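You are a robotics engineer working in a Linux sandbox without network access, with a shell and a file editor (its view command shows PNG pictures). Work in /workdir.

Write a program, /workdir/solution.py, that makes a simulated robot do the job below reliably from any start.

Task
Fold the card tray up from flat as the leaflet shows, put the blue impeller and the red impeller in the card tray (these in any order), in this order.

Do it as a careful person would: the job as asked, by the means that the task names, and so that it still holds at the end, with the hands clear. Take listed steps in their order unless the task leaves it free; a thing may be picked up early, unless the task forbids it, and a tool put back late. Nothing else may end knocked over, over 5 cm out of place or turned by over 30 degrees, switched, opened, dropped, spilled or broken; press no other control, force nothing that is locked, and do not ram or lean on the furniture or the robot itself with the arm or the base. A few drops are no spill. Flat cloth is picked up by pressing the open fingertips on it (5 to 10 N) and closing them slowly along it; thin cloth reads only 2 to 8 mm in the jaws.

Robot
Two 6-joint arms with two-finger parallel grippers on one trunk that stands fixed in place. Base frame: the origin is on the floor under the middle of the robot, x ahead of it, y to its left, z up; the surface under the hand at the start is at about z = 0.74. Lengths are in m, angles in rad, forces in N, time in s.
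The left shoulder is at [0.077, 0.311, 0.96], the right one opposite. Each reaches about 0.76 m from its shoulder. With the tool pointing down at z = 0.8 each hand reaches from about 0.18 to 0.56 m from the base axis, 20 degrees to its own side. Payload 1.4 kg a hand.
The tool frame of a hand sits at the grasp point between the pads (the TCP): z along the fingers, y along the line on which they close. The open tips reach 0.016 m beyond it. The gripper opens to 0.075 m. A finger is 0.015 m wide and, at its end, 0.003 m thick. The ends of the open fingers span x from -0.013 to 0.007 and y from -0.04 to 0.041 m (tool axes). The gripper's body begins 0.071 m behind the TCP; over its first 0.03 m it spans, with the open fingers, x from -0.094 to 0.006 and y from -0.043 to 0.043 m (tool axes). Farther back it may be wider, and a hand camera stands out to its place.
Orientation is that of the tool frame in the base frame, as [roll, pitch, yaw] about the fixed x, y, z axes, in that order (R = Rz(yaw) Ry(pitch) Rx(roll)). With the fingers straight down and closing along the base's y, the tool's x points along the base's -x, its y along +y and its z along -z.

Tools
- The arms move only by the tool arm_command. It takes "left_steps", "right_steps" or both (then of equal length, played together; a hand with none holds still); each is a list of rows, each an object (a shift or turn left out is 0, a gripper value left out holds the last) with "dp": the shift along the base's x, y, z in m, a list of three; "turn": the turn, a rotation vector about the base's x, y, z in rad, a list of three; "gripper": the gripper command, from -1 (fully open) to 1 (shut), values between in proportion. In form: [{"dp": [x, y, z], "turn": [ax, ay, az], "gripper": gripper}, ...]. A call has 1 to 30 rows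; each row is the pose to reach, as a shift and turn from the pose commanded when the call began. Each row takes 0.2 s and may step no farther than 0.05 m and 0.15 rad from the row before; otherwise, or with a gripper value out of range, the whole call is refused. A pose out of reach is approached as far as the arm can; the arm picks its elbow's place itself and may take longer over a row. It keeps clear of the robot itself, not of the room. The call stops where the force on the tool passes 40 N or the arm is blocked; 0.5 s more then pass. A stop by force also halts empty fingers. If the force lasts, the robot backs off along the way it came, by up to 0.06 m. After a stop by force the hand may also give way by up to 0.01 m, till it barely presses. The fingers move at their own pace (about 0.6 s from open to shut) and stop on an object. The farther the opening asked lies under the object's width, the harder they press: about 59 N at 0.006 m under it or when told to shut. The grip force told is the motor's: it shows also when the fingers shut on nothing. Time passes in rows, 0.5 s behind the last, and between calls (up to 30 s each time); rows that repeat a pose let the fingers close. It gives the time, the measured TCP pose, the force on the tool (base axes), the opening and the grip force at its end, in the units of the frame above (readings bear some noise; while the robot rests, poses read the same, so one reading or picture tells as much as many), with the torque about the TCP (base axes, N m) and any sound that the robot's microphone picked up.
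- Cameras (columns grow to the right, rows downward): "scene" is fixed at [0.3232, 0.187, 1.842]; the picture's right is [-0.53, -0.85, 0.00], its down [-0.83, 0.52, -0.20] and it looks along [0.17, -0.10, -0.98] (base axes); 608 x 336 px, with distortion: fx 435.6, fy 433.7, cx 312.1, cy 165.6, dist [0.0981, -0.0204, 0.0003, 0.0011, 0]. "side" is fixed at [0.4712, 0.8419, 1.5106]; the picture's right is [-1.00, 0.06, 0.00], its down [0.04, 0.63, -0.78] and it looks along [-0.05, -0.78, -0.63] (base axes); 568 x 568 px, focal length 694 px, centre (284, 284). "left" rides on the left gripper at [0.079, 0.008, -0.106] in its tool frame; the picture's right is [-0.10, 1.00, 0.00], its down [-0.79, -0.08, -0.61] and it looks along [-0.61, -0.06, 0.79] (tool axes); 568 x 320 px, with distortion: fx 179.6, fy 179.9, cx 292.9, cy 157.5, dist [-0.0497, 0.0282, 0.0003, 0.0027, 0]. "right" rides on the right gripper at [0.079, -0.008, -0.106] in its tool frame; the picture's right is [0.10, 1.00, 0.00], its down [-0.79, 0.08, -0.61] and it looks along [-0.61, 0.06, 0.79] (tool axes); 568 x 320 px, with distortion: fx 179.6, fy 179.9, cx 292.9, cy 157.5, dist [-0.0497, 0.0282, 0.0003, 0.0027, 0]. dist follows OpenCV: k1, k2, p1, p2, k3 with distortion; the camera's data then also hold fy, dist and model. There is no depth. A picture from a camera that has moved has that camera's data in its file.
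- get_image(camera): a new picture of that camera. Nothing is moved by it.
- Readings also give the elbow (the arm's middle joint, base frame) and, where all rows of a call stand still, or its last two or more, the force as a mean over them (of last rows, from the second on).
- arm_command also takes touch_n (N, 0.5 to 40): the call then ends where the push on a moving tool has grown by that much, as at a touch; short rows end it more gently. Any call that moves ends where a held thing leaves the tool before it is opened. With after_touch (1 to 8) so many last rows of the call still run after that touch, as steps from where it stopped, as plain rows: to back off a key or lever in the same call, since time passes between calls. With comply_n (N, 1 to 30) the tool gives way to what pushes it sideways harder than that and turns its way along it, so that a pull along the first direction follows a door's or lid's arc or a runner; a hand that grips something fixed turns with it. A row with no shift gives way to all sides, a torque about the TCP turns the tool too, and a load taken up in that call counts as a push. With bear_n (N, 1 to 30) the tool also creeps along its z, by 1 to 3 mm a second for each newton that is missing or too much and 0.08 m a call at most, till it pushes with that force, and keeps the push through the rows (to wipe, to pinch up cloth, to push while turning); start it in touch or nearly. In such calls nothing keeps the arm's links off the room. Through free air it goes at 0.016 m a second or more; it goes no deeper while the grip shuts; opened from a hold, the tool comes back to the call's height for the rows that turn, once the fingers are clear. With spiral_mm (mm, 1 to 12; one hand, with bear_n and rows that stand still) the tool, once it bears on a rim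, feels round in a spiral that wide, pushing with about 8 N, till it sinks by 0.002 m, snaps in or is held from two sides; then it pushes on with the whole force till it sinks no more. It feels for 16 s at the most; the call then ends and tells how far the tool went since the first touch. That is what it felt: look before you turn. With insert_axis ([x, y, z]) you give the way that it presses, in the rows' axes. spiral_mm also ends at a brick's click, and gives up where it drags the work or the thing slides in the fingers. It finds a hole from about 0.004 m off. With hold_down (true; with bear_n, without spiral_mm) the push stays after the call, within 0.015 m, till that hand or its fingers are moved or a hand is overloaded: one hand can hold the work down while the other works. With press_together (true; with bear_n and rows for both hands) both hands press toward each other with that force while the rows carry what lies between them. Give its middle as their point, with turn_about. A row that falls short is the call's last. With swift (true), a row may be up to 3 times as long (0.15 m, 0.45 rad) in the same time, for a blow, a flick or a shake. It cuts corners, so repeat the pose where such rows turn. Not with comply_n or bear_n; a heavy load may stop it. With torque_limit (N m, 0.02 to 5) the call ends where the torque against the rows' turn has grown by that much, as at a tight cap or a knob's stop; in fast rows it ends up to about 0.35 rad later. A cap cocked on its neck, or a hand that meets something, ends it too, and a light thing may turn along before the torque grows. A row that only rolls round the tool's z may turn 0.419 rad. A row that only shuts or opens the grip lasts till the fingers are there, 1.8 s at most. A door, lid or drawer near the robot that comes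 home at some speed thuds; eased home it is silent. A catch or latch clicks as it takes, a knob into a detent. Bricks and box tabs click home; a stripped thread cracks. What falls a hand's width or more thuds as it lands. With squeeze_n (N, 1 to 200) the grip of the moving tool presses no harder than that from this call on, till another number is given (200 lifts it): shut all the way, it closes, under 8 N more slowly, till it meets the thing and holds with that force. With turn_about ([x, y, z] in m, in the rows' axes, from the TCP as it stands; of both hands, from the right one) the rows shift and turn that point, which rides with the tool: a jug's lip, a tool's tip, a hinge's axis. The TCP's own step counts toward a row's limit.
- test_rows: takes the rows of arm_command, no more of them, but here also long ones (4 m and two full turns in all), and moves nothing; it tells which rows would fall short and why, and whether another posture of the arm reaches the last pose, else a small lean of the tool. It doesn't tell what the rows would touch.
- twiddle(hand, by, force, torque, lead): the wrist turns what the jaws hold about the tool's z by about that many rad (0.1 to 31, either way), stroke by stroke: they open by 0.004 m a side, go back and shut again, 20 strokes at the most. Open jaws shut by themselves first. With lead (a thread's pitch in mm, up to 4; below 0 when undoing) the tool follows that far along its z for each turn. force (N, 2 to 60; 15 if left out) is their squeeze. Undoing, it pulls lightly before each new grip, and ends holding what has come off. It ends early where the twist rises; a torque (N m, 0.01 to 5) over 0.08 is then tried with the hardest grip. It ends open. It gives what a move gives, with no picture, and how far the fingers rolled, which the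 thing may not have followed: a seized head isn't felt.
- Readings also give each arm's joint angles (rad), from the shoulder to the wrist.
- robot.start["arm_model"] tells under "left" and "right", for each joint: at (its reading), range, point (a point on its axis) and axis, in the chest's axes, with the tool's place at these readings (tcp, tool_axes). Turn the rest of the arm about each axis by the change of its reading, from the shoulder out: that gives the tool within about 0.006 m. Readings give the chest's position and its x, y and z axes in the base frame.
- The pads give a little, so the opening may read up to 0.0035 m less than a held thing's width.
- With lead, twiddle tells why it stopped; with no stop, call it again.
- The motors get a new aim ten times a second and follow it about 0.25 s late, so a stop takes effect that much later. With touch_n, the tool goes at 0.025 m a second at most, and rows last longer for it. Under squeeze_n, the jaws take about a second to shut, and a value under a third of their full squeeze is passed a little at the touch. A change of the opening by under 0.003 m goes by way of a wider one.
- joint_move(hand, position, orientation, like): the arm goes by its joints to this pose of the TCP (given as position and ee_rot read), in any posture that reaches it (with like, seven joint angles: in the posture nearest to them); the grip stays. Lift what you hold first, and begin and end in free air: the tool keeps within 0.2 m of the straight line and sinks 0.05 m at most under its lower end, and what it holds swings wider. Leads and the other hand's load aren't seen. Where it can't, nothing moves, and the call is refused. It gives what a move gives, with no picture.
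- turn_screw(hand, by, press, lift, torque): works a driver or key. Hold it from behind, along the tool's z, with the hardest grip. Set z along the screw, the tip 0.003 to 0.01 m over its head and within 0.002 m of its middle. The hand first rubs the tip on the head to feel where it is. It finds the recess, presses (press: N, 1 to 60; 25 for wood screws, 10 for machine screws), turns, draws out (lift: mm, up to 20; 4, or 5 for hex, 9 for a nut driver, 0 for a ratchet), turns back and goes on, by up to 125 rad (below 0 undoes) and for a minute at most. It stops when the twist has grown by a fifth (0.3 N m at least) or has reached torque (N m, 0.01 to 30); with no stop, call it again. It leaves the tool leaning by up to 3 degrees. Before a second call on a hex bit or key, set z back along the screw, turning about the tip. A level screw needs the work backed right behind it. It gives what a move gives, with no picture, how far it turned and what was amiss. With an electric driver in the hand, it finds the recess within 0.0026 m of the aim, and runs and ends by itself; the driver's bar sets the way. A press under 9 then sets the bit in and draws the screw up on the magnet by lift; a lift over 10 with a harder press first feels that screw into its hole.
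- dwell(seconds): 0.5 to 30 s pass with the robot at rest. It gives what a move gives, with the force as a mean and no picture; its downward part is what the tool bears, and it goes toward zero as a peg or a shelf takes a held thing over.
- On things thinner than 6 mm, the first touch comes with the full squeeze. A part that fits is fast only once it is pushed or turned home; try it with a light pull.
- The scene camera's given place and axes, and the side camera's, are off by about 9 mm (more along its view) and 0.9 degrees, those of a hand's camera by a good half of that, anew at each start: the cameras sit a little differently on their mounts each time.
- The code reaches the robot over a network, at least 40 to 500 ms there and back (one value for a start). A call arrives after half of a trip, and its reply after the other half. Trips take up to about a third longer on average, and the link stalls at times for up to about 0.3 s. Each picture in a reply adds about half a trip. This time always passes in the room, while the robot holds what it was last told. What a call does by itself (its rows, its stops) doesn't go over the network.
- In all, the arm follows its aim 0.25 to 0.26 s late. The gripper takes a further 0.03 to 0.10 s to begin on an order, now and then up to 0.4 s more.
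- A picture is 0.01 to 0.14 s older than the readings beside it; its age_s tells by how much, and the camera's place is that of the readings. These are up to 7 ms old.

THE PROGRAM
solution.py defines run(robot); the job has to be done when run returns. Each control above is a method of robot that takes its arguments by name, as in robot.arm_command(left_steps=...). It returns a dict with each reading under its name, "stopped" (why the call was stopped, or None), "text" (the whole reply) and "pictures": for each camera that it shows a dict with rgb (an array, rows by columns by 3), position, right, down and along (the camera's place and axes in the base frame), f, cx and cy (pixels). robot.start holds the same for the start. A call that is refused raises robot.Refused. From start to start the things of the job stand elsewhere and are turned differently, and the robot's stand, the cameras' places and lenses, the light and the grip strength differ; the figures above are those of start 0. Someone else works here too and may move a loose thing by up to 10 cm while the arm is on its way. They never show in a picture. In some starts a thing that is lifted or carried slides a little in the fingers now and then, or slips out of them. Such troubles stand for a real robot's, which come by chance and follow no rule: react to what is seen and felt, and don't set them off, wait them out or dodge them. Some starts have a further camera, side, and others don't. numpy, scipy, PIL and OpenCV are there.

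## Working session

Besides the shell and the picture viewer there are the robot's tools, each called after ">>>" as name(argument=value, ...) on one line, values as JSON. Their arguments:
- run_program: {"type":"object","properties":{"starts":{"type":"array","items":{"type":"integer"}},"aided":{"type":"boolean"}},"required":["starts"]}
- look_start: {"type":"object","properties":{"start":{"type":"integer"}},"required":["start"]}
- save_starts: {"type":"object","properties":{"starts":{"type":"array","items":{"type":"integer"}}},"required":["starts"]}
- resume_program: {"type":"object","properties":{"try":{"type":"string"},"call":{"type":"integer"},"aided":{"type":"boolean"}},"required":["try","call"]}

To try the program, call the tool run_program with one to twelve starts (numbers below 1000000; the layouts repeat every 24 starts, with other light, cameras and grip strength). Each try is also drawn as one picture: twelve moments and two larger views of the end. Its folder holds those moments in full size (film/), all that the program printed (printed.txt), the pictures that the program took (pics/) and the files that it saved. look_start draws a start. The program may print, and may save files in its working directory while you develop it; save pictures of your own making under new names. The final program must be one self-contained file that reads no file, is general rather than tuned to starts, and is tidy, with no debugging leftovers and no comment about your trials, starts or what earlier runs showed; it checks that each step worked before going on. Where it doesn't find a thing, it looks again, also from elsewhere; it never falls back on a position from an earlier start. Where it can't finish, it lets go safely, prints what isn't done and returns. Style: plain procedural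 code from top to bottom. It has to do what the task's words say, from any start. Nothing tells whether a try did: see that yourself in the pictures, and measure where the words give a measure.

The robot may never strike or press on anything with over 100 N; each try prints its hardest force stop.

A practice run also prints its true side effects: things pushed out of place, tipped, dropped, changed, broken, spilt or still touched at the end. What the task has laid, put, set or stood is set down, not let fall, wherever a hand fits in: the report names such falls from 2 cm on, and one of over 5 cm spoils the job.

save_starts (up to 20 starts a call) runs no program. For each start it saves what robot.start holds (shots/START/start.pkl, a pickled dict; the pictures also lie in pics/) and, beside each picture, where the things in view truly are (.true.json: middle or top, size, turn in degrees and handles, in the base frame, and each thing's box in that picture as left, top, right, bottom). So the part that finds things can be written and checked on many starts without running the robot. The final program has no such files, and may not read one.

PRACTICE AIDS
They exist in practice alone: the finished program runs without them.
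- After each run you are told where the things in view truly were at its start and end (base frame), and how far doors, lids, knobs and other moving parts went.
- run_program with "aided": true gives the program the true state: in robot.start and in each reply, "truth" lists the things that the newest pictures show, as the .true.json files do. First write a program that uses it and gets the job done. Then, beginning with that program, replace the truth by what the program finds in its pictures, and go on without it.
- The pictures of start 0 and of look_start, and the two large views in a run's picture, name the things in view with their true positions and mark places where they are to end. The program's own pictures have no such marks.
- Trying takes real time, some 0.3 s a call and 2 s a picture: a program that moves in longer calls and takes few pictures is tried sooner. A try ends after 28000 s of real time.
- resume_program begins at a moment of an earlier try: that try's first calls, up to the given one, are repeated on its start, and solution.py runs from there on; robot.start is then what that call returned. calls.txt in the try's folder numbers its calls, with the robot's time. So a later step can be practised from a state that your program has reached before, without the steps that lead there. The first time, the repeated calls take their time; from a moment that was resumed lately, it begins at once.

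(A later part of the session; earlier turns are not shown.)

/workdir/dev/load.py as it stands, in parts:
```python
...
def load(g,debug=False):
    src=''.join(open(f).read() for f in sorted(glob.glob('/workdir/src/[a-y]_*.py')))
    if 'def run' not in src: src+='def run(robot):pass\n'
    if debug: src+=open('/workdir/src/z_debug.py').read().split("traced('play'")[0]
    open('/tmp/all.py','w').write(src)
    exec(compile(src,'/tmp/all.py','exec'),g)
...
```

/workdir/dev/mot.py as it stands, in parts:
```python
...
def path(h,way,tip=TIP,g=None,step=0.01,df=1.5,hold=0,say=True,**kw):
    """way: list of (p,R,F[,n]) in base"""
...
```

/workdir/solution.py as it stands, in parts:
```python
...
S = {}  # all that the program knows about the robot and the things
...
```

```bash
cd /workdir && cat src/i_impeller.py src/y_run.py src/z_debug.py dev/load.py dev/mock.py dev/t_plan.py
```

```text
def stem_grip(hand, places, pitches):
    """The heading and pitch at which the hand best holds an impeller at all of these places, and the merit of that."""
    heading = np.degrees(np.arctan2(*(np.mean(places, 0) - SHOULDER[hand][:2])[::-1]))
    grips = [(heading + off, pitch) for pitch in pitches for off in (0, 25, -25, 55, -55)]
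    merits = []
    for heading, pitch in grips:
        task = (Stance(hand, 0, 0, pitch, 0), [stem_key(heading, pitch, gap=40), stem_key(heading, pitch, 75)])
        merits.append(free_room(hand, *task_poses(task, np.c_[places, np.zeros(len(places))])).min())
    number = np.argmax(np.minimum(merits, 0.01) - 0.00002 * np.arange(len(grips)))
    return grips[number], merits[number]


def search_impeller(colour):
    """Look for an impeller with the fixed cameras, the arms out of the way, and then with the hands' cameras."""
    for hand in HANDS:
        park(hand)
    for camera in S['fixed']:
        found = find_impeller(look(camera), colour, S['tray'], 0.7)
        if found:
            S['impeller'][colour] = found[0]
            return
    for hand in HANDS:
        for p, R in viewpoints(hand, np.r_[0.45, SHOULDER[hand][1] * 0.8, TABLE], 4):
            fly(hand, p, R, OPEN / 1000)
            found = find_impeller(look(hand), colour, S['tray'], 0.7)
            if found:
                S['impeller'][colour] = found[0]
                return
        park(hand)
    raise Trouble(f'the {colour} impeller is not to be seen')


def pick(hand, colour, heading, pitch):
    """Lift an impeller by its stem; False if it does not stand where it was last seen."""
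    park(OTHER[hand])
    place = S['impeller'][colour]
    above = placed(np.r_[place[:2], 0], [stem_key(heading, pitch, 70, OPEN)])[0]
    fly(hand, tool_place(above) - 0.025 * rot(2, np.radians(heading))[:, 0], above['R'], OPEN / 1000)
    found = find_impeller(look(hand), colour, place, 0.15)
    if not found:
        del S['impeller'][colour]
        return False
    S['impeller'][colour] = found[0]
    if np.linalg.norm(found[0] - place) > 0.03:
        return False
    frame = np.r_[found[0][:2], 0]
    play(hand, placed(frame, [stem_key(heading, pitch, 30, 44)]), step=0.025)
    play(hand, placed(frame, [stem_key(heading, pitch, 0, 44, 3), stem_key(heading, pitch, 0, 24), stem_key(heading, pitch, rows=4)]))
    check_gap(hand, 6, 14, f'the {colour} impeller')
    play(hand, placed(frame, [stem_key(heading, pitch, 10, rows=2), stem_key(heading, pitch, 72)]), step=0.02)
    check_gap(hand, 6, 14, f'the {colour} impeller')
    return True


def set_down(hand, colour, heading, pitch, place, height):
    frame = np.r_[place, 0]
    play(hand, placed(frame, [stem_key(heading, pitch, 72)]), step=0.03)
    check_gap(hand, 6, 14, f'the {colour} impeller')
    play(hand, placed(frame, [stem_key(heading, pitch, height + 14), stem_key(heading, pitch, height - 2, rows=4)]), step=0.02)
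    play(hand, placed(frame, [stem_key(heading, pitch, height - 2, 32, 3), stem_key(heading, pitch, 75, 32)]), step=0.02)
    S['impeller'][colour] = np.r_[place, TABLE]


def set_aside(colour, avoid):
    """Stand an impeller on a free spot in easy reach, clear of these points and of the middle of the work."""
    release()
    place = S['impeller'][colour]
    spots = box_points(np.arange(0.26, 0.66, 0.02), np.arange(-0.5, 0.51, 0.02), [TABLE])
    others = [p for name, p in S['impeller'].items() if name != colour]
    avoid = np.concatenate([avoid[:, :2], rim_points(S['tray'])[:, :2], np.reshape(others, (-1, 3))[:, :2]])
    clear = np.linalg.norm(spots[:, None, :2] - avoid, axis=-1).min(1)
    room = np.min([map_value(S['inside'], spots) - 0.045, map_value(S['clutter'], spots) - 0.06,
                   leaflet_distance(spots) - 0.06, clear - 0.05], 0)
    score = np.minimum(room, 0.012) * 6 + np.minimum(clear, 0.14) - 0.15 * np.linalg.norm(spots - place, axis=1)
    best = None
    for hand in HANDS:
        far = np.linalg.norm(spots[:, :2] - SHOULDER[hand][:2], axis=1)
        for number in np.argsort(-np.where((far > 0.22) & (far < 0.5) & (room > 0), score, -1))[:10]:
            grip, merit = stem_grip(hand, [place[:2], spots[number, :2]], (15, 30, 45, 54, 62))
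            if room[number] > 0 and (best is None or score[number] + 10 * min(merit, 0.003) > best[0]):
                best = (score[number] + 10 * min(merit, 0.003), hand, grip, spots[number, :2])
    if best is None:
        raise Trouble(f'no free spot for the {colour} impeller')
    _, hand, grip, spot = best
    if pick(hand, colour, *grip):
        set_down(hand, colour, *grip, spot, 0)


def make_way(tasks, poses):
    """Set aside an impeller that is in the way of the tray at these poses or of the tasks; True if there was one."""
    poses = np.array(poses)
    points = [outline_at(poses).reshape(-1, 3)]
    radii = [np.zeros(len(points[0]))]
    for task in tasks:
        middles, radius = hand_balls(*task_poses(task, poses))
        points.append(middles.reshape(-1, 3))
        radii.append(np.broadcast_to(radius, middles.shape[:-1]).ravel())
    points, radii = np.concatenate(points), np.concatenate(radii)
    for colour in list(S['impeller']):
        if (impeller_distance(colour, points) - radii).min() < 0.008:
            set_aside(colour, points[points[:, 2] - radii < TABLE + 0.06])
            return True
    return False


def in_tray(colour):
    n, t, _ = (S['impeller'][colour] - [*S['tray'][:2], 0]) @ rot(2, S['tray'][2]) * 1000
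    return abs(n) < 68 and abs(t) < 38


def put_in(colour):
    """Stand an impeller in the half of the tray that is nearer to it, or in the one that is still free."""
    release()
    if colour not in S['impeller']:
        search_impeller(colour)
    place, axis = S['impeller'][colour], rot(2, S['tray'][2])[:2, 0]
    taken = [S['impeller'][name] for name in S['impeller'] if name != colour and in_tray(name)]
    half = -np.sign((taken[0][:2] - S['tray'][:2]) @ axis) if taken else np.sign((place[:2] - S['tray'][:2]) @ axis)
    spot = S['tray'][:2] + 0.036 * half * axis
    if not in_tray(colour):
        options = {hand: stem_grip(hand, [place[:2], spot], (15, 24, 32)) for hand in HANDS}
        hand = max(HANDS, key=lambda hand: options[hand][1])
        grip, merit = options[hand]
        if merit < -0.002:
            set_aside(colour, np.zeros((0, 3)))
            return False
        if not pick(hand, colour, *grip):
            return False
        locate()
        set_down(hand, colour, *grip, S['tray'][:2] + 0.036 * half * rot(2, S['tray'][2])[:2, 0], 3)
    for hand in HANDS:
        park(hand)
    del S['impeller'][colour]
    locate()
    return colour in S['impeller'] and in_tray(colour)


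def begin(robot):
    S.clear()
    S.update(robot=robot, sent={}, aim={}, lead={}, strain={}, force={}, gap={}, mount={}, impeller={}, clicks=0,
             holder=None, done=set(), tried=collections.Counter(),
             fixed=[camera for camera in ('scene', 'side') if camera in robot.start['pictures']],
             error={'left': np.zeros(16), 'right': np.zeros(16), 'scene': np.zeros(6), 'side': np.zeros(6)},
             tray=np.zeros(15), leaflet=np.array([2.0, 0, np.pi]), clutter=np.ones(MAP_POINTS.shape[:2]))
    S['height error'] = {'left': 0.0, 'right': 0.0}
    note(robot.start)
    for hand in HANDS:
        start_afresh(hand)
        (p, R), (place, axes) = read_pose(hand, robot.start), picture_pose(robot.start['pictures'][hand])
        S['mount'][hand], S['gap'][hand] = ((place - p) @ R, R.T @ axes), OPEN / 1000


def let_go():
    """Open both hands where they are and lift them clear."""
    S['holder'] = None
    for hand in HANDS:
        start_afresh(hand)
        p, R = true_pose(hand, S['now'][hand])
        if p[2] < TABLE + 0.13:
            gap = min(finger_gap(hand) + 0.025, OPEN / 1000)
            rows = [S['now'][hand]] * 3 + [raised(hand, S['now'][hand], height, 0) for height in np.arange(0.015, TABLE + 0.15 - p[2], 0.015)]
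            try:
                send(hand, with_lead(hand, rows), [gap] * len(rows), squeeze_n=200)
            except Trouble:
                pass


def persist(name, step, *details):
    """Repeat a step till it reports success."""
    troubles = 0
    while name not in S['done']:
        S['tried'][name] += 1
        if S['tried'][name] > 9 or troubles > 3:
            raise Trouble(f'{step.__name__} did not work')
        try:
            if step(*details):
                S['done'].add(name)
        except Trouble as trouble:
            print(f'{step.__name__}: {trouble}')
            troubles += 1
            let_go()
            for hand in HANDS:
                park(hand)
            locate()


def fold_walls():
    far_needs = [[raising_task(stance) for stance in wall_stances(FAR_WALL)]]
    near_needs = [[raising_task(stance) for stance in wall_stances(NEAR_WALL)]]
    if ('up', FAR_WALL) not in S['done'] and best_task(raising_tasks(FAR_WALL))[1] < min(0.002, best_task(raising_tasks(NEAR_WALL))[1]):
        persist(('up', NEAR_WALL), raise_wall, NEAR_WALL)
        persist('fetch', crease_wall, NEAR_WALL, 80, 27, far_needs)
    persist(('up', FAR_WALL), raise_wall, FAR_WALL)
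    persist(('wall', FAR_WALL), crease_wall, FAR_WALL, 150, 80, near_needs)
    persist(('up', NEAR_WALL), raise_wall, NEAR_WALL)
    persist(('wall', NEAR_WALL), crease_wall, NEAR_WALL, 130, 62, [[clamping_task(0)]] + end_needs(2))


def work():
    fold_walls()
    for end in (2, 0):
        for sign in (1, -1):
            persist(('ear', end, sign), fold_ear, end, sign)
    for end in (0, 2):
        persist(('end', end), roll_end, end)
    for colour in COLOURS:
        persist(colour, put_in, colour)


def run(robot):
    begin(robot)
    try:
        calibrate()
        work()
    except Trouble as trouble:
        print('Not done:', trouble)
        let_go()
    for hand in HANDS:
        park(hand)


# ================================================================ development only
import pickle, time, traceback
np.set_printoptions(precision=3, suppress=True, linewidth=220)
LOG = []
TRACE = open('trace.txt', 'w')
SHORT = {'front wall': 'F', 'back wall': 'B', 'left front ear': 'lf', 'left back ear': 'lb', 'right front ear': 'rf', 'right back ear': 'rb', 'left outer wall': 'Lo', 'left wall top': 'Lt', 'left inner wall': 'Li', 'right outer wall': 'Ro', 'right wall top': 'Rt', 'right inner wall': 'Ri'}


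def truth_state(things, near):
    d = {x['name']: x for x in things or []}
    if 'card tray' not in d:
        return None
    c = d['card tray']
    a = np.radians(c['yaw'])
    if 'card tray right outer wall' in d and 'card tray left outer wall' in d:
        v = np.array(d['card tray right outer wall']['pivot']) - d['card tray left outer wall']['pivot']
        a = np.arctan2(v[1], v[0])
    a = near + (a - near + np.pi / 2) % np.pi - np.pi / 2
    x = np.r_[c['centre'][:2], a, np.full(12, np.nan)]
    for name, t in d.items():
        if 'now' not in t:
            continue
        u, v, _ = (np.array(t['centre'] if 'ear' not in name else t['pivot']) - c['centre']) @ rot(2, a)
        end = 0 if u > 0 else 2
        if 'ear' in name: i = EAR[(end, int(np.sign(u * v)))]
        elif 'outer' in name: i = OUTER[end]
        elif 'top' in name: i = TOP[end]
        elif 'inner' in name: i = INNER[end]
        else: i = WALL[1 if ((np.array(t['pivot']) - c['centre']) @ rot(2, a))[1] > 0 else 3]
        x[i] = np.radians(t['now'])
    return x


def tray_text(x):
    if x is None:
        return ''
    a = ['%d' % round(v) if np.isfinite(v) else '?' for v in np.degrees(x[3:])]
    return '@%.0f,%.0f,%.1f W %s/%s E0 %s/%s E2 %s/%s F0 %s/%s/%s F2 %s/%s/%s' % (x[0] * 1000, x[1] * 1000, np.degrees(x[2]), *a[:6], a[6], a[8], a[10], a[7], a[9], a[11])


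def snapshot():
    return pickle.loads(pickle.dumps({k: v for k, v in S.items() if k not in ('robot', 'reply', 'clutter', 'inside')}))


class Recorder:
    def __init__(self, robot):
        self.robot, self.start, self.Refused, self.calls, self.truth, self.clock = robot, robot.start, robot.Refused, 0, robot.start.get('truth'), robot.start['clock']

    def __getattr__(self, name):
        def call(**kw):
            r = getattr(self.robot, name)(**kw)
            self.calls += 1
            self.truth, self.clock = r.get('truth'), r.get('clock', self.clock)
            LOG.append({'call': self.calls, 'name': name, 'reply': r, 'S': snapshot(), 'cpu': time.process_time(), 'wall': time.time()})
            extra = [l for l in r['text'].split('\n') if not l.startswith(('left_', 'right_', 'chest', 'clock', 'right joints', 'left joints', 'truth', 'stops so far', 'picture'))]
            if extra and name != 'get_image':
                print('   **', str(extra)[:230], file=TRACE)
            return r
        return call


def true_tray():
    return truth_state(S['robot'].truth, S['tray'][2])


def traced(name, after=None):
    inner = globals()[name]

    def outer(*args, **kw):
        result = inner(*args, **kw)
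        after(result, *args, **kw)
        return result
    globals()[name] = outer


def say(*words):
    print('#%d t%.0f' % (S['robot'].calls, S['robot'].clock), *words, flush=True, file=TRACE)


def played(_, hand, keys, *a, **kw):
    import inspect
    k = keys[-1]
    p, R = tool_now(hand)
    back = rot(2, -S['tray'][2])
    J, w = jacobian(hand, S['now'][hand], k['tip']), 1 / (STICTION * STIFFNESS)
    F = np.linalg.lstsq(J.T * w[:, None], STIFFNESS * (S['sent'][hand] - S['now'][hand] - S['lead'][hand]) * w, rcond=None)[0]
    f = inspect.stack()[2]
    say(hand[0], f.function, 'to', np.round(back @ (k['p'] - [*S['tray'][:2], TABLE]) * 1000).astype(int), 'err', np.round(back @ (p + R @ k['tip'] - k['p']) * 1000).astype(int),
        'F', np.round(back @ F).astype(int), 'gap %.1f/%.0f' % (finger_gap(hand) * 1000, S['reply'][hand + '_finger_force']), tray_text(true_tray()))


traced('play', played)
traced('sight_blank', lambda r, hand, view: say('sight', hand, r is not None))
traced('fit_arms', lambda r, *a: say('arms', tray_text(S['tray']), 'true', tray_text(true_tray())[:18], '\n   ', np.round(S['error']['left'] / ARM_ERROR, 1), '\n   ', np.round(S['error']['right'] / ARM_ERROR, 1)))
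traced('survey', lambda r, *a: say('survey', S['leaflet'], S['impeller'], S['error']['scene'], S['error']['side']))
plain_run = run


def run(robot):
    t0 = time.time()
    try:
        plain_run(Recorder(robot))
    except Exception:
        traceback.print_exc()
    finally:
        say('end; wall %.0f s, cpu %.0f s' % (time.time() - t0, time.process_time()), time.strftime('%H:%M:%S'))
        pickle.dump({'log': LOG, 'start': robot.start, 'maps': {k: S.get(k) for k in ('clutter', 'inside')}, 'S': snapshot()}, open('log.pkl', 'wb'))
import sys,glob,pickle,time,json;sys.path.insert(0,'/workdir/dev')
import numpy as np,cv2
from mock import *
np.set_printoptions(precision=3,suppress=True,linewidth=220)
def load(g,debug=False):
    src=''.join(open(f).read() for f in sorted(glob.glob('/workdir/src/[a-y]_*.py')))
    if 'def run' not in src: src+='def run(robot):pass\n'
    if debug: src+=open('/workdir/src/z_debug.py').read().split("traced('play'")[0]
    open('/tmp/all.py','w').write(src)
    exec(compile(src,'/tmp/all.py','exec'),g)
def runlog(n): return pickle.load(open(glob.glob(f'/workdir/runs/{int(n):03d}_*')[0]+'/log.pkl','rb'))
def logs(pattern): return [(d.split('/')[-1],pickle.load(open(d+'/log.pkl','rb'))) for d in sorted(glob.glob(f'/workdir/runs/{pattern}*'))]
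def restore(g,L,l,final=False):
    S=g['S'];S.clear();S.update(pickle.loads(pickle.dumps(l['S'])));S.update(L['maps'])
    if final:S['error']=L['S']['error']
    last=[x for x in L['log'] if x['call']<=l['call'] and x['name']!='get_image']
    g['note'](last[-1]['reply'] if last else L['start'])
def draw(g,v,tray,col=(0,255,0),im=None,k=1):
    if im is None: im=cv2.resize(v['rgb'][...,::-1],None,fx=k,fy=k,interpolation=cv2.INTER_CUBIC)
    i,flat,out,bare=g['contour'](v,tray);px=g['project'](v,g['rim_points'](tray,flat,g['RIM_PANEL'][i]));ok=g['sample'](v['free'],px)>0.5
    for p,b in zip(px[ok],bare[ok]):cv2.circle(im,tuple(int(x) for x in (p+0.5)*k),1 if b else 0,col,-1)
    return im
def sheet(T,cols,name='/workdir/v/a.png'):
    h=max(t.shape[0] for t in T);w=max(t.shape[1] for t in T);T=[cv2.copyMakeBorder(t,0,h-t.shape[0],0,w-t.shape[1],0) for t in T]
    while len(T)%cols:T.append(T[0]*0)
    cv2.imwrite(name,np.vstack([np.hstack(T[i:i+cols]) for i in range(0,len(T),cols)]))
"""kinematic mock: checks the code paths only"""
import pickle,sys,numpy as np
from scipy.spatial.transform import Rotation as Rot
class Refused(Exception):pass
class Mock:
    Refused=Refused
    def __init__(s,n):
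        s.start=pickle.load(open(f'/workdir/shots/{n}/start.pkl','rb'));s.r={k:v for k,v in s.start.items() if k!='pictures'};s.r['text']='';s.rows=0
    def arm_command(s,**kw):
        for h in('left','right'):
            if h+'_steps' in kw:
                st=kw[h+'_steps'];assert 1<=len(st)<=30;a=np.zeros(3);b=Rot.identity()
                for x in st:
                    assert np.linalg.norm(np.array(x['dp'])-a)<=0.05 and (Rot.from_rotvec(x['turn'])*b.inv()).magnitude()<=0.15
                    a=np.array(x['dp']);b=Rot.from_rotvec(x['turn'])
                s.r[h+'_position']=list(np.array(s.r[h+'_position'])+a);s.r[h+'_ee_rot']=list((b*Rot.from_euler('xyz',s.r[h+'_ee_rot'])).as_euler('xyz'))
                s.r[h+'_finger_gap']=(1-st[-1]['gripper'])*0.0375;s.r['clock']+=0.2*len(st)+0.8
        return dict(s.r)
    def dwell(s,seconds): s.r['clock']+=seconds+0.3;return dict(s.r)
    def get_image(s,camera): s.r['clock']+=0.4;return dict(s.r)|{'pictures':{camera:s.start['pictures'][camera]}}
from load import *
import traceback,os
load(globals())
V='-v' in sys.argv
def locate(hand=None,changed=()): pass
def check_gap(*a): pass
def find_ok(view,colour,near,within): return (S['impeller'][colour],1)
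def calibrate():
    for h in HANDS:park(h)
    v=look('scene');import pickle
    for h in HANDS:S['now'][h]=solve(h,*read_pose(h,S['robot'].start))[0]
    v=look('scene');S['tray']=find_blank(v);survey(v);note(S['robot'].r)
    tr={}
    for f in glob.glob(f'/workdir/shots/{n}/pics/*.true.json'):
        for x in json.load(open(f))['things']: tr[x['name']]=x
    off=S['tray'][:2]-tr['card tray']['centre'][:2]
    for c in COLOURS:
        if c+' impeller' in tr:S['impeller'][c]=np.r_[tr[c+' impeller']['centre'][:2]+off,TABLE]
    # the arms hide parts of the table in start pictures: extend the hull
    real=S['inside']
    e=np.r_[-1,1]/2**.5 if fam[n] else np.r_[-1.,0]
    pts=MAP_POINTS[real>0][:,:2];lim=(pts@e).max()
    S['inside']=np.minimum(lim-MAP_POINTS[...,:2]@e,MAP_POINTS[...,:2]@(np.r_[1,1]/2**.5 if fam[n] else np.r_[0,1.])+(0.17 if fam[n] else 0.42))
    cl=np.zeros(real.shape,np.uint8)
    if 'new disc' in tr: cl|=np.linalg.norm(MAP_POINTS[...,:2]-tr['new disc']['centre'][:2],axis=-1)<0.03
    if 'scrap tray' in tr: cl|=np.linalg.norm(MAP_POINTS[...,:2]-tr['scrap tray']['centre'][:2],axis=-1)<0.08
    S['clutter']=depth_in(1-cl) if cl.any() else np.ones(real.shape)
    globals()['find_impeller']=find_ok
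fam={i:i not in(1,4,6,10,12,15,16) for i in range(24)}
real_find=find_impeller
_bp=best_pose
def best_pose(start,grip,needs):
    r=_bp(start,grip,needs);OUT.append('%s%d:%d,%d,%d/%d'%(grip[0].hand[0],grip[0].face,r[0][0]*1000,r[0][1]*1000,np.degrees(r[0][2]),r[1]*1000));return r
_sa=set_aside
def set_aside(c,a):
    p=S['impeller'][c].copy();_sa(c,a);OUT.append('ASIDE %s %s>%s'%(c,np.round(p[:2],2),np.round(S['impeller'][c][:2],2)))
_bt=best_task
def best_task(t):
    r=_bt(t)
    if r[1]<0.002:OUT.append('low%d:%d'%(r[0][0].side,r[1]*1000))
    return r
_mv=move
def move(stance,keys,**kw):
    _mv(stance,keys,**kw)
    if keys[-1]['gap']==0 and stance.side in(0,2):S['reply'][stance.hand+'_finger_gap']=S['robot'].r[stance.hand+'_finger_gap']=0.008 if stance.face else 0.002
    S['clicks']=2
def put_in(c,_p=put_in):
    try: return _p(c) or (c not in S['impeller'])
    finally:
        if c not in S['impeller']: S['impeller'][c]=np.r_[S['tray'][:2]+0.03*rot(2,S['tray'][2])[:2,0],TABLE]
for n in [int(a) for a in sys.argv[1:] if a!='-v']:
    find_impeller=real_find;OUT=[];m=Mock(n);t0=time.time()
    try: run(m)
    except Exception: traceback.print_exc()
    print(n,'t',round(m.r['clock']),'cpu %.0f'%(time.time()-t0),len(S['done']),' '.join(OUT),flush=True)
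```

```bash
cd /workdir && (python3 dev/t_plan.py 0 1 2 3 4 5 6 7 8 9 10 11 > /tmp/p1.txt 2>&1 & python3 dev/t_plan.py 12 13 14 15 16 17 18 19 20 21 22 23 > /tmp/p2.txt 2>&1; wait; cat /tmp/p1.txt /tmp/p2.txt)
```

```text
0 t 380 cpu 5 13 low3:-25 l1:409,34,78/20 r-1:409,34,78/20 l1:395,39,62/16 r1:395,39,62/20 r1:410,39,62/17 l1:365,39,97/15 l-1:455,159,20/12 r-1:395,39,62/17 r-1:425,39,69/17 l0:425,39,69/20 r0:440,0,104/15 l0:440,39,104/17
put_in: the right hand cannot reach there
put_in: the right hand cannot reach there
put_in: the right hand cannot reach there
put_in: the right hand cannot reach there
Not done: put_in did not work
1 t 383 cpu 6 11 low3:-110 l1:515,159,97/17 l1:440,79,125/14 ASIDE red [0.35 0.33]>[0.32 0.48] l1:515,159,97/17 l1:440,159,125/15 l-1:440,159,125/20 l-1:440,159,125/20 l1:440,159,125/20 r-1:350,119,90/14 l1:410,139,76/14 l0:410,139,76/20 r0:395,79,97/15 l0:395,79,97/20
2 t 369 cpu 4 12 ASIDE red [0.61 0.17]>[0.54 0.26] r1:464,23,38/20 r1:464,23,38/20 l-1:395,99,20/5 r-1:464,23,38/20 l1:350,39,97/13 r-1:425,19,69/15 l0:425,19,69/20 r0:395,-60,97/14 l0:395,-60,97/19
3 t 350 cpu 5 12 r1:423,-5,45/20 r1:423,-5,45/20 l1:350,0,97/14 l-1:455,159,20/9 r-1:423,-5,45/20 r-1:455,0,62/16 l0:455,0,62/20 r0:410,-20,97/15 l0:410,-20,97/20
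4 t 380 cpu 5 13 low3:-43 l1:444,4,76/20 r-1:444,4,76/20 l1:410,-20,62/16 r1:410,-20,62/20 r1:410,-20,62/20 l1:350,-20,97/15 r-1:410,-20,62/20 l-1:395,119,20/4 r-1:425,-20,69/17 l0:425,-20,69/20 r0:380,0,90/16 l0:380,19,90/17
fold_ear: the left hand cannot reach there
fold_ear: the left hand cannot reach there
fold_ear: the left hand cannot reach there
fold_ear: the left hand cannot reach there
Not done: fold_ear did not work
5 t 96 cpu 4 4 r1:428,-19,29/20 r1:428,-19,29/20 l-1:440,139,20/8 r-1:428,-19,29/20 l1:335,0,97/12 r-1:470,-40,55/15 l0:470,-40,55/20 l0:470,-40,55/20 l0:470,-40,55/20 l0:470,-40,55/20
6 t 374 cpu 5 13 low3:-30 ASIDE red [0.38 0.36]>[0.3  0.44] l1:485,139,125/17 l1:470,119,132/17 l-1:470,119,132/20 l-1:470,119,132/20 l1:470,119,132/20 r-1:380,39,76/13 r1:320,-80,111/-13 l1:395,79,83/14 l0:395,79,83/20 r0:395,79,97/17 l0:395,79,97/20
7 t 366 cpu 4 12 r1:381,-136,45/20 r1:410,-140,48/17 l1:350,-80,111/13 r-1:410,-140,48/20 l-1:395,99,20/-8 r-1:425,-60,69/15 l0:425,-60,69/20 r0:395,-60,97/16 l0:395,-60,90/17 ASIDE red [0.74 0.31]>[0.54 0.24]
fold_ear: the left hand cannot reach there
fold_ear: the left hand cannot reach there
fold_ear: the left hand cannot reach there
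fold_ear: the left hand cannot reach there
Not done: fold_ear did not work
8 t 98 cpu 3 4 r1:429,-166,23/20 r1:429,-166,23/20 r-1:429,-166,23/20 l-1:410,79,20/3 r-1:470,-80,55/14 l0:470,-80,55/19 l0:470,-80,55/19 l0:470,-80,55/19 l0:470,-80,55/19
fold_ear: the left hand cannot reach there
fold_ear: the left hand cannot reach there
fold_ear: the left hand cannot reach there
fold_ear: the left hand cannot reach there
Not done: fold_ear did not work
9 t 134 cpu 4 5 low3:-10 ASIDE red [0.48 0.09]>[ 0.44 -0.44] r-1:491,-91,38/20 l-1:440,-60,20/16 l1:410,-20,41/15 r-1:470,-60,41/17 r1:470,-60,41/20 r1:470,-60,41/20 l1:350,-40,104/12 l-1:530,159,20/-42 r-1:470,-60,41/20 r-1:470,0,62/15 l0:470,0,62/20 l0:470,0,62/20 l0:470,0,62/20 l0:470,0,62/20
raise_wall: no hand reaches the wall
raise_wall: no hand reaches the wall
raise_wall: no hand reaches the wall
raise_wall: no hand reaches the wall
Not done: raise_wall did not work
10 t 5 cpu 2 0 low3:-25 low1:-13 low1:-13 low1:-13 low1:-13 low1:-13
11 t 354 cpu 4 12 r1:455,-20,34/17 r1:455,-20,34/20 l-1:410,99,20/-1 r-1:455,-20,34/20 l1:335,0,97/12 r-1:455,0,62/16 l0:455,0,62/20 r0:455,-20,104/4 l0:440,0,97/17
12 t 373 cpu 5 13 low3:-100 l1:455,-20,104/16 r-1:485,-50,102/20 r1:455,-60,111/17 r-1:425,-20,125/15 l-1:425,-20,125/20 l-1:425,-20,125/20 l1:425,-20,125/20 r1:365,-240,125/12 r-1:380,-20,90/15 l1:380,0,90/15 l0:380,0,90/20 r0:395,-40,97/16 l0:395,-40,97/20
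13 t 350 cpu 4 12 r1:452,1,56/20 r1:452,1,56/20 l1:365,39,97/14 l-1:410,99,20/-2 r-1:452,1,56/20 r-1:425,39,69/16 l0:425,39,69/20 r0:380,-40,90/10 l0:380,-40,90/20
fold_ear: the left hand cannot reach there
fold_ear: the left hand cannot reach there
fold_ear: the left hand cannot reach there
fold_ear: the left hand cannot reach there
Not done: fold_ear did not work
14 t 100 cpu 4 4 r1:472,17,48/20 r1:472,17,48/20 l1:365,39,97/13 l-1:455,159,20/12 r-1:472,17,48/20 r-1:470,19,62/17 l0:470,19,62/20 l0:470,19,62/20 l0:470,19,62/20 l0:470,19,62/20
15 t 366 cpu 5 13 low3:-70 l1:425,-60,97/16 r-1:452,-98,87/20 r-1:395,-100,69/16 r1:395,-100,69/20 r1:410,-100,69/17 l1:350,-20,97/14 r-1:410,-100,69/20 r-1:425,-100,69/17 l0:425,-100,69/20 r0:395,-80,97/15 l0:395,-80,97/20
16 t 371 cpu 6 13 low3:-113 l1:477,22,90/20 r-1:477,22,90/20 l1:410,19,118/15 l-1:410,19,118/20 l-1:410,19,118/20 l1:410,19,118/20 r-1:380,19,90/16 r1:410,-200,146/12 l1:380,0,90/15 l0:380,0,90/20 r0:380,0,90/20 l0:380,0,90/20 ASIDE blue [ 0.76 -0.31]>[ 0.54 -0.32]
17 t 353 cpu 4 12 r1:393,-58,69/20 r1:410,-60,69/17 l1:350,-20,97/15 r-1:410,-60,69/20 r-1:425,0,69/16 l0:425,0,69/20 r0:410,-20,97/16 l0:395,-20,97/17
18 t 364 cpu 5 13 low3:-61 l1:425,-40,76/16 r-1:455,-60,76/17 r-1:440,-60,55/16 r1:440,-60,55/20 r1:440,-60,55/20 l1:350,-20,97/14 l-1:395,99,20/3 r-1:440,-60,55/20 r-1:455,-40,62/17 l0:455,-40,62/20 r0:410,-20,97/15 l0:410,-20,97/20
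19 t 350 cpu 4 12 r1:410,-60,27/17 r1:410,-60,27/20 l-1:425,119,20/-2 r-1:410,-60,27/20 l1:335,39,90/7 r-1:425,-20,69/15 l0:425,-20,69/20 r0:410,-20,97/16 l0:410,-20,97/20
fold_ear: the left hand cannot reach there
fold_ear: the left hand cannot reach there
fold_ear: the left hand cannot reach there
fold_ear: the left hand cannot reach there
Not done: fold_ear did not work
20 t 100 cpu 4 4 r1:480,24,33/20 r1:480,24,33/19 l-1:425,139,20/13 r-1:480,24,33/20 r-1:470,19,62/16 l0:470,19,62/20 l0:470,19,62/20 l0:470,19,62/20 l0:470,19,62/20
fold_ear: the left hand cannot reach there
fold_ear: the left hand cannot reach there
fold_ear: the left hand cannot reach there
fold_ear: the left hand cannot reach there
Not done: fold_ear did not work
21 t 104 cpu 4 4 r1:508,26,32/20 r1:500,19,41/17 l-1:425,119,20/3 r-1:500,19,41/20 l1:365,39,104/12 r-1:485,19,62/16 l0:485,19,62/20 l0:485,19,62/20 l0:485,19,62/20 l0:485,19,62/20
fold_ear: the left hand cannot reach there
fold_ear: the left hand cannot reach there
fold_ear: the left hand cannot reach there
fold_ear: the left hand cannot reach there
Not done: fold_ear did not work
22 t 95 cpu 4 4 r1:492,-92,23/20 r1:492,-92,23/20 l-1:455,79,20/-3 r-1:492,-92,23/20 r-1:485,-80,55/15 l0:485,-80,55/20 l0:485,-80,55/20 l0:485,-80,55/20 l0:485,-80,55/20
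23 t 386 cpu 4 12 r1:455,59,34/16 l1:482,69,13/20 r1:440,59,34/17 l-1:485,179,20/6 r-1:440,59,34/20 r-1:440,59,69/15 l0:440,59,69/20 r0:395,-60,97/14 l0:395,-60,97/20 ASIDE red [0.7  0.34]>[0.54 0.24]
```

```bash
cd /workdir && python3 - <<'E'
import cv2,numpy as np,glob
T=[]
for n in range(24):
    f=glob.glob(f'shots/{n}/pics/*scene.png')[0]
    im=cv2.imread(f); im=cv2.resize(im,(456,252)); cv2.putText(im,str(n),(5,25),0,0.9,(0,255,0),2); T.append(im)
cv2.imwrite('v/a.png',np.vstack([np.hstack(T[i:i+4]) for i in range(0,24,4)]))
E
```

```text
(no output)
```

View /workdir/v/a.png

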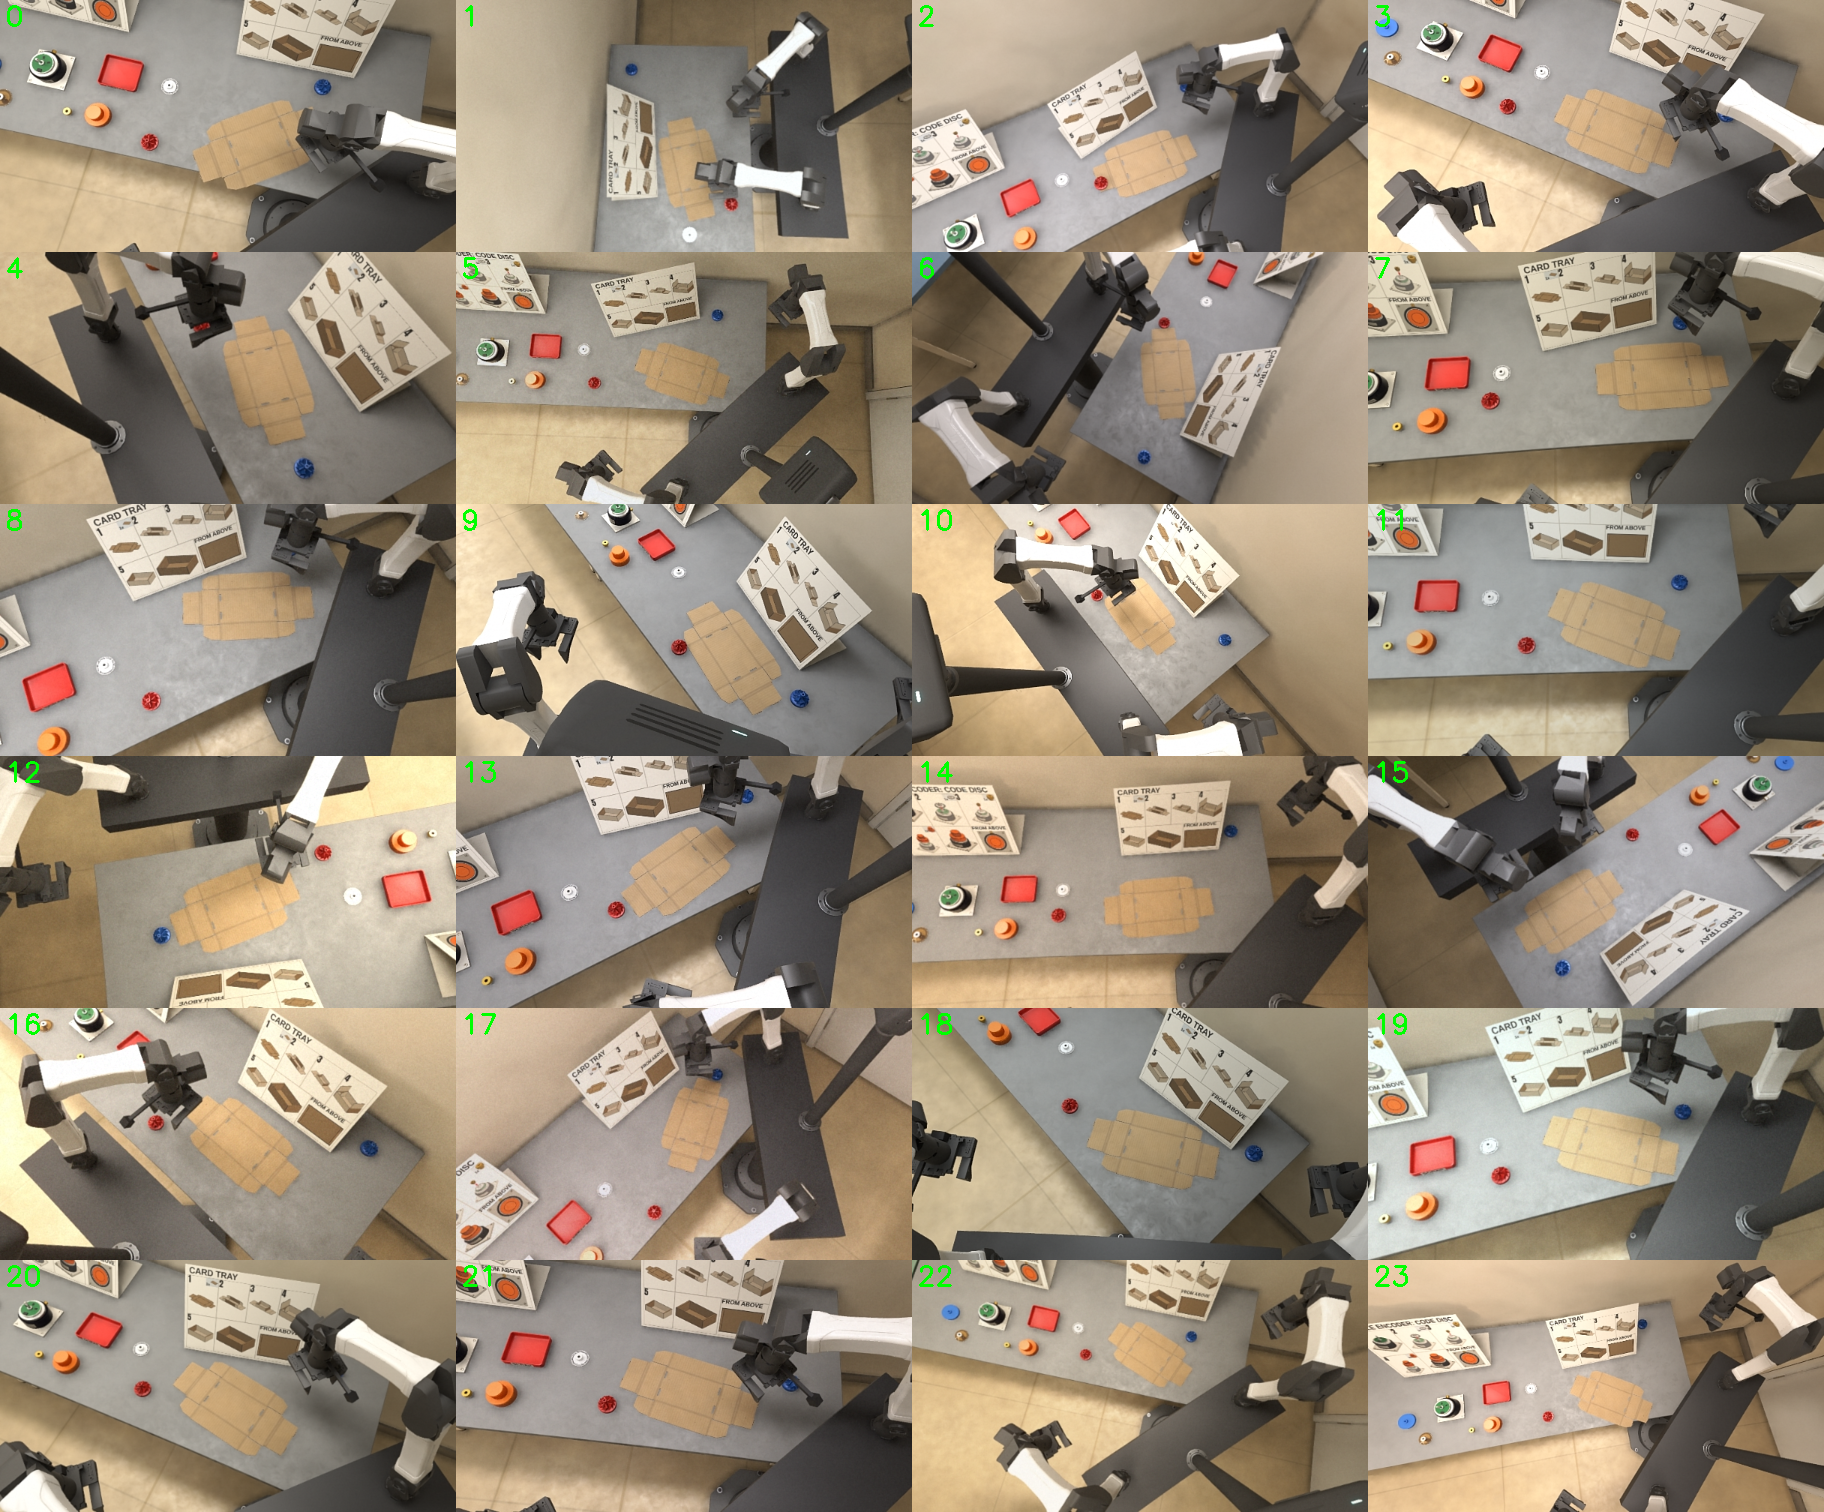

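```bash
cd /workdir && cat > /tmp/dbg.py <<'E'
import sys
sys.path.insert(0,'/workdir/dev')
src=open('/workdir/dev/t_plan.py').read()
pre,post=src.split("for n in [int(a)")
pre+='''
_p=persist
def persist(name,step,*d):
    def st(*a):
        try: return step(*a)
        except Trouble:
            print(S['tray'][:3],S['leaflet'],S['impeller']);print(''.join(l for l in traceback.format_exc().splitlines(True) if 'File' not in l and '^^' not in l));raise SystemExit
    st.__name__=step.__name__
    _p(name,st,*d)
'''
exec(pre+"for n in [int(a)"+post)
E
for n in 1 5 10; do python3 /tmp/dbg.py $n; done; python3 - <<'E'
import json,glob
for f in glob.glob('/workdir/shots/10/pics/*scene*.true.json'):
    for x in json.load(open(f))['things']:
        if x['name'] in('card tray','blue impeller','red impeller') or 'leaflet' in x['name']: print(x['name'],x['centre'],x.get('yaw'))
E
```

```text
[0.395 0.08  1.693] [0.678 0.1   3.211] {'blue': array([ 0.803, -0.275,  0.74 ]), 'red': array([0.32, 0.48, 0.74])}
Traceback (most recent call last):
Trouble: the right hand cannot reach there

[ 0.47 -0.04  0.96] [ 0.678 -0.084  2.635] {'blue': array([ 0.525, -0.336,  0.74 ]), 'red': array([0.669, 0.312, 0.74 ])}
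Traceback (most recent call last):
Trouble: the left hand cannot reach there

[0.369 0.063 1.528] [0.55  0.084 3.159] {'blue': array([ 0.596, -0.292,  0.74 ]), 'red': array([0.259, 0.256, 0.74 ])}
Traceback (most recent call last):
Trouble: no hand reaches the wall

card tray [0.389, 0.047, 0.741] 87.0
blue impeller [0.616, -0.308, 0.763] 81.0
red impeller [0.279, 0.24, 0.763] -37.0
```

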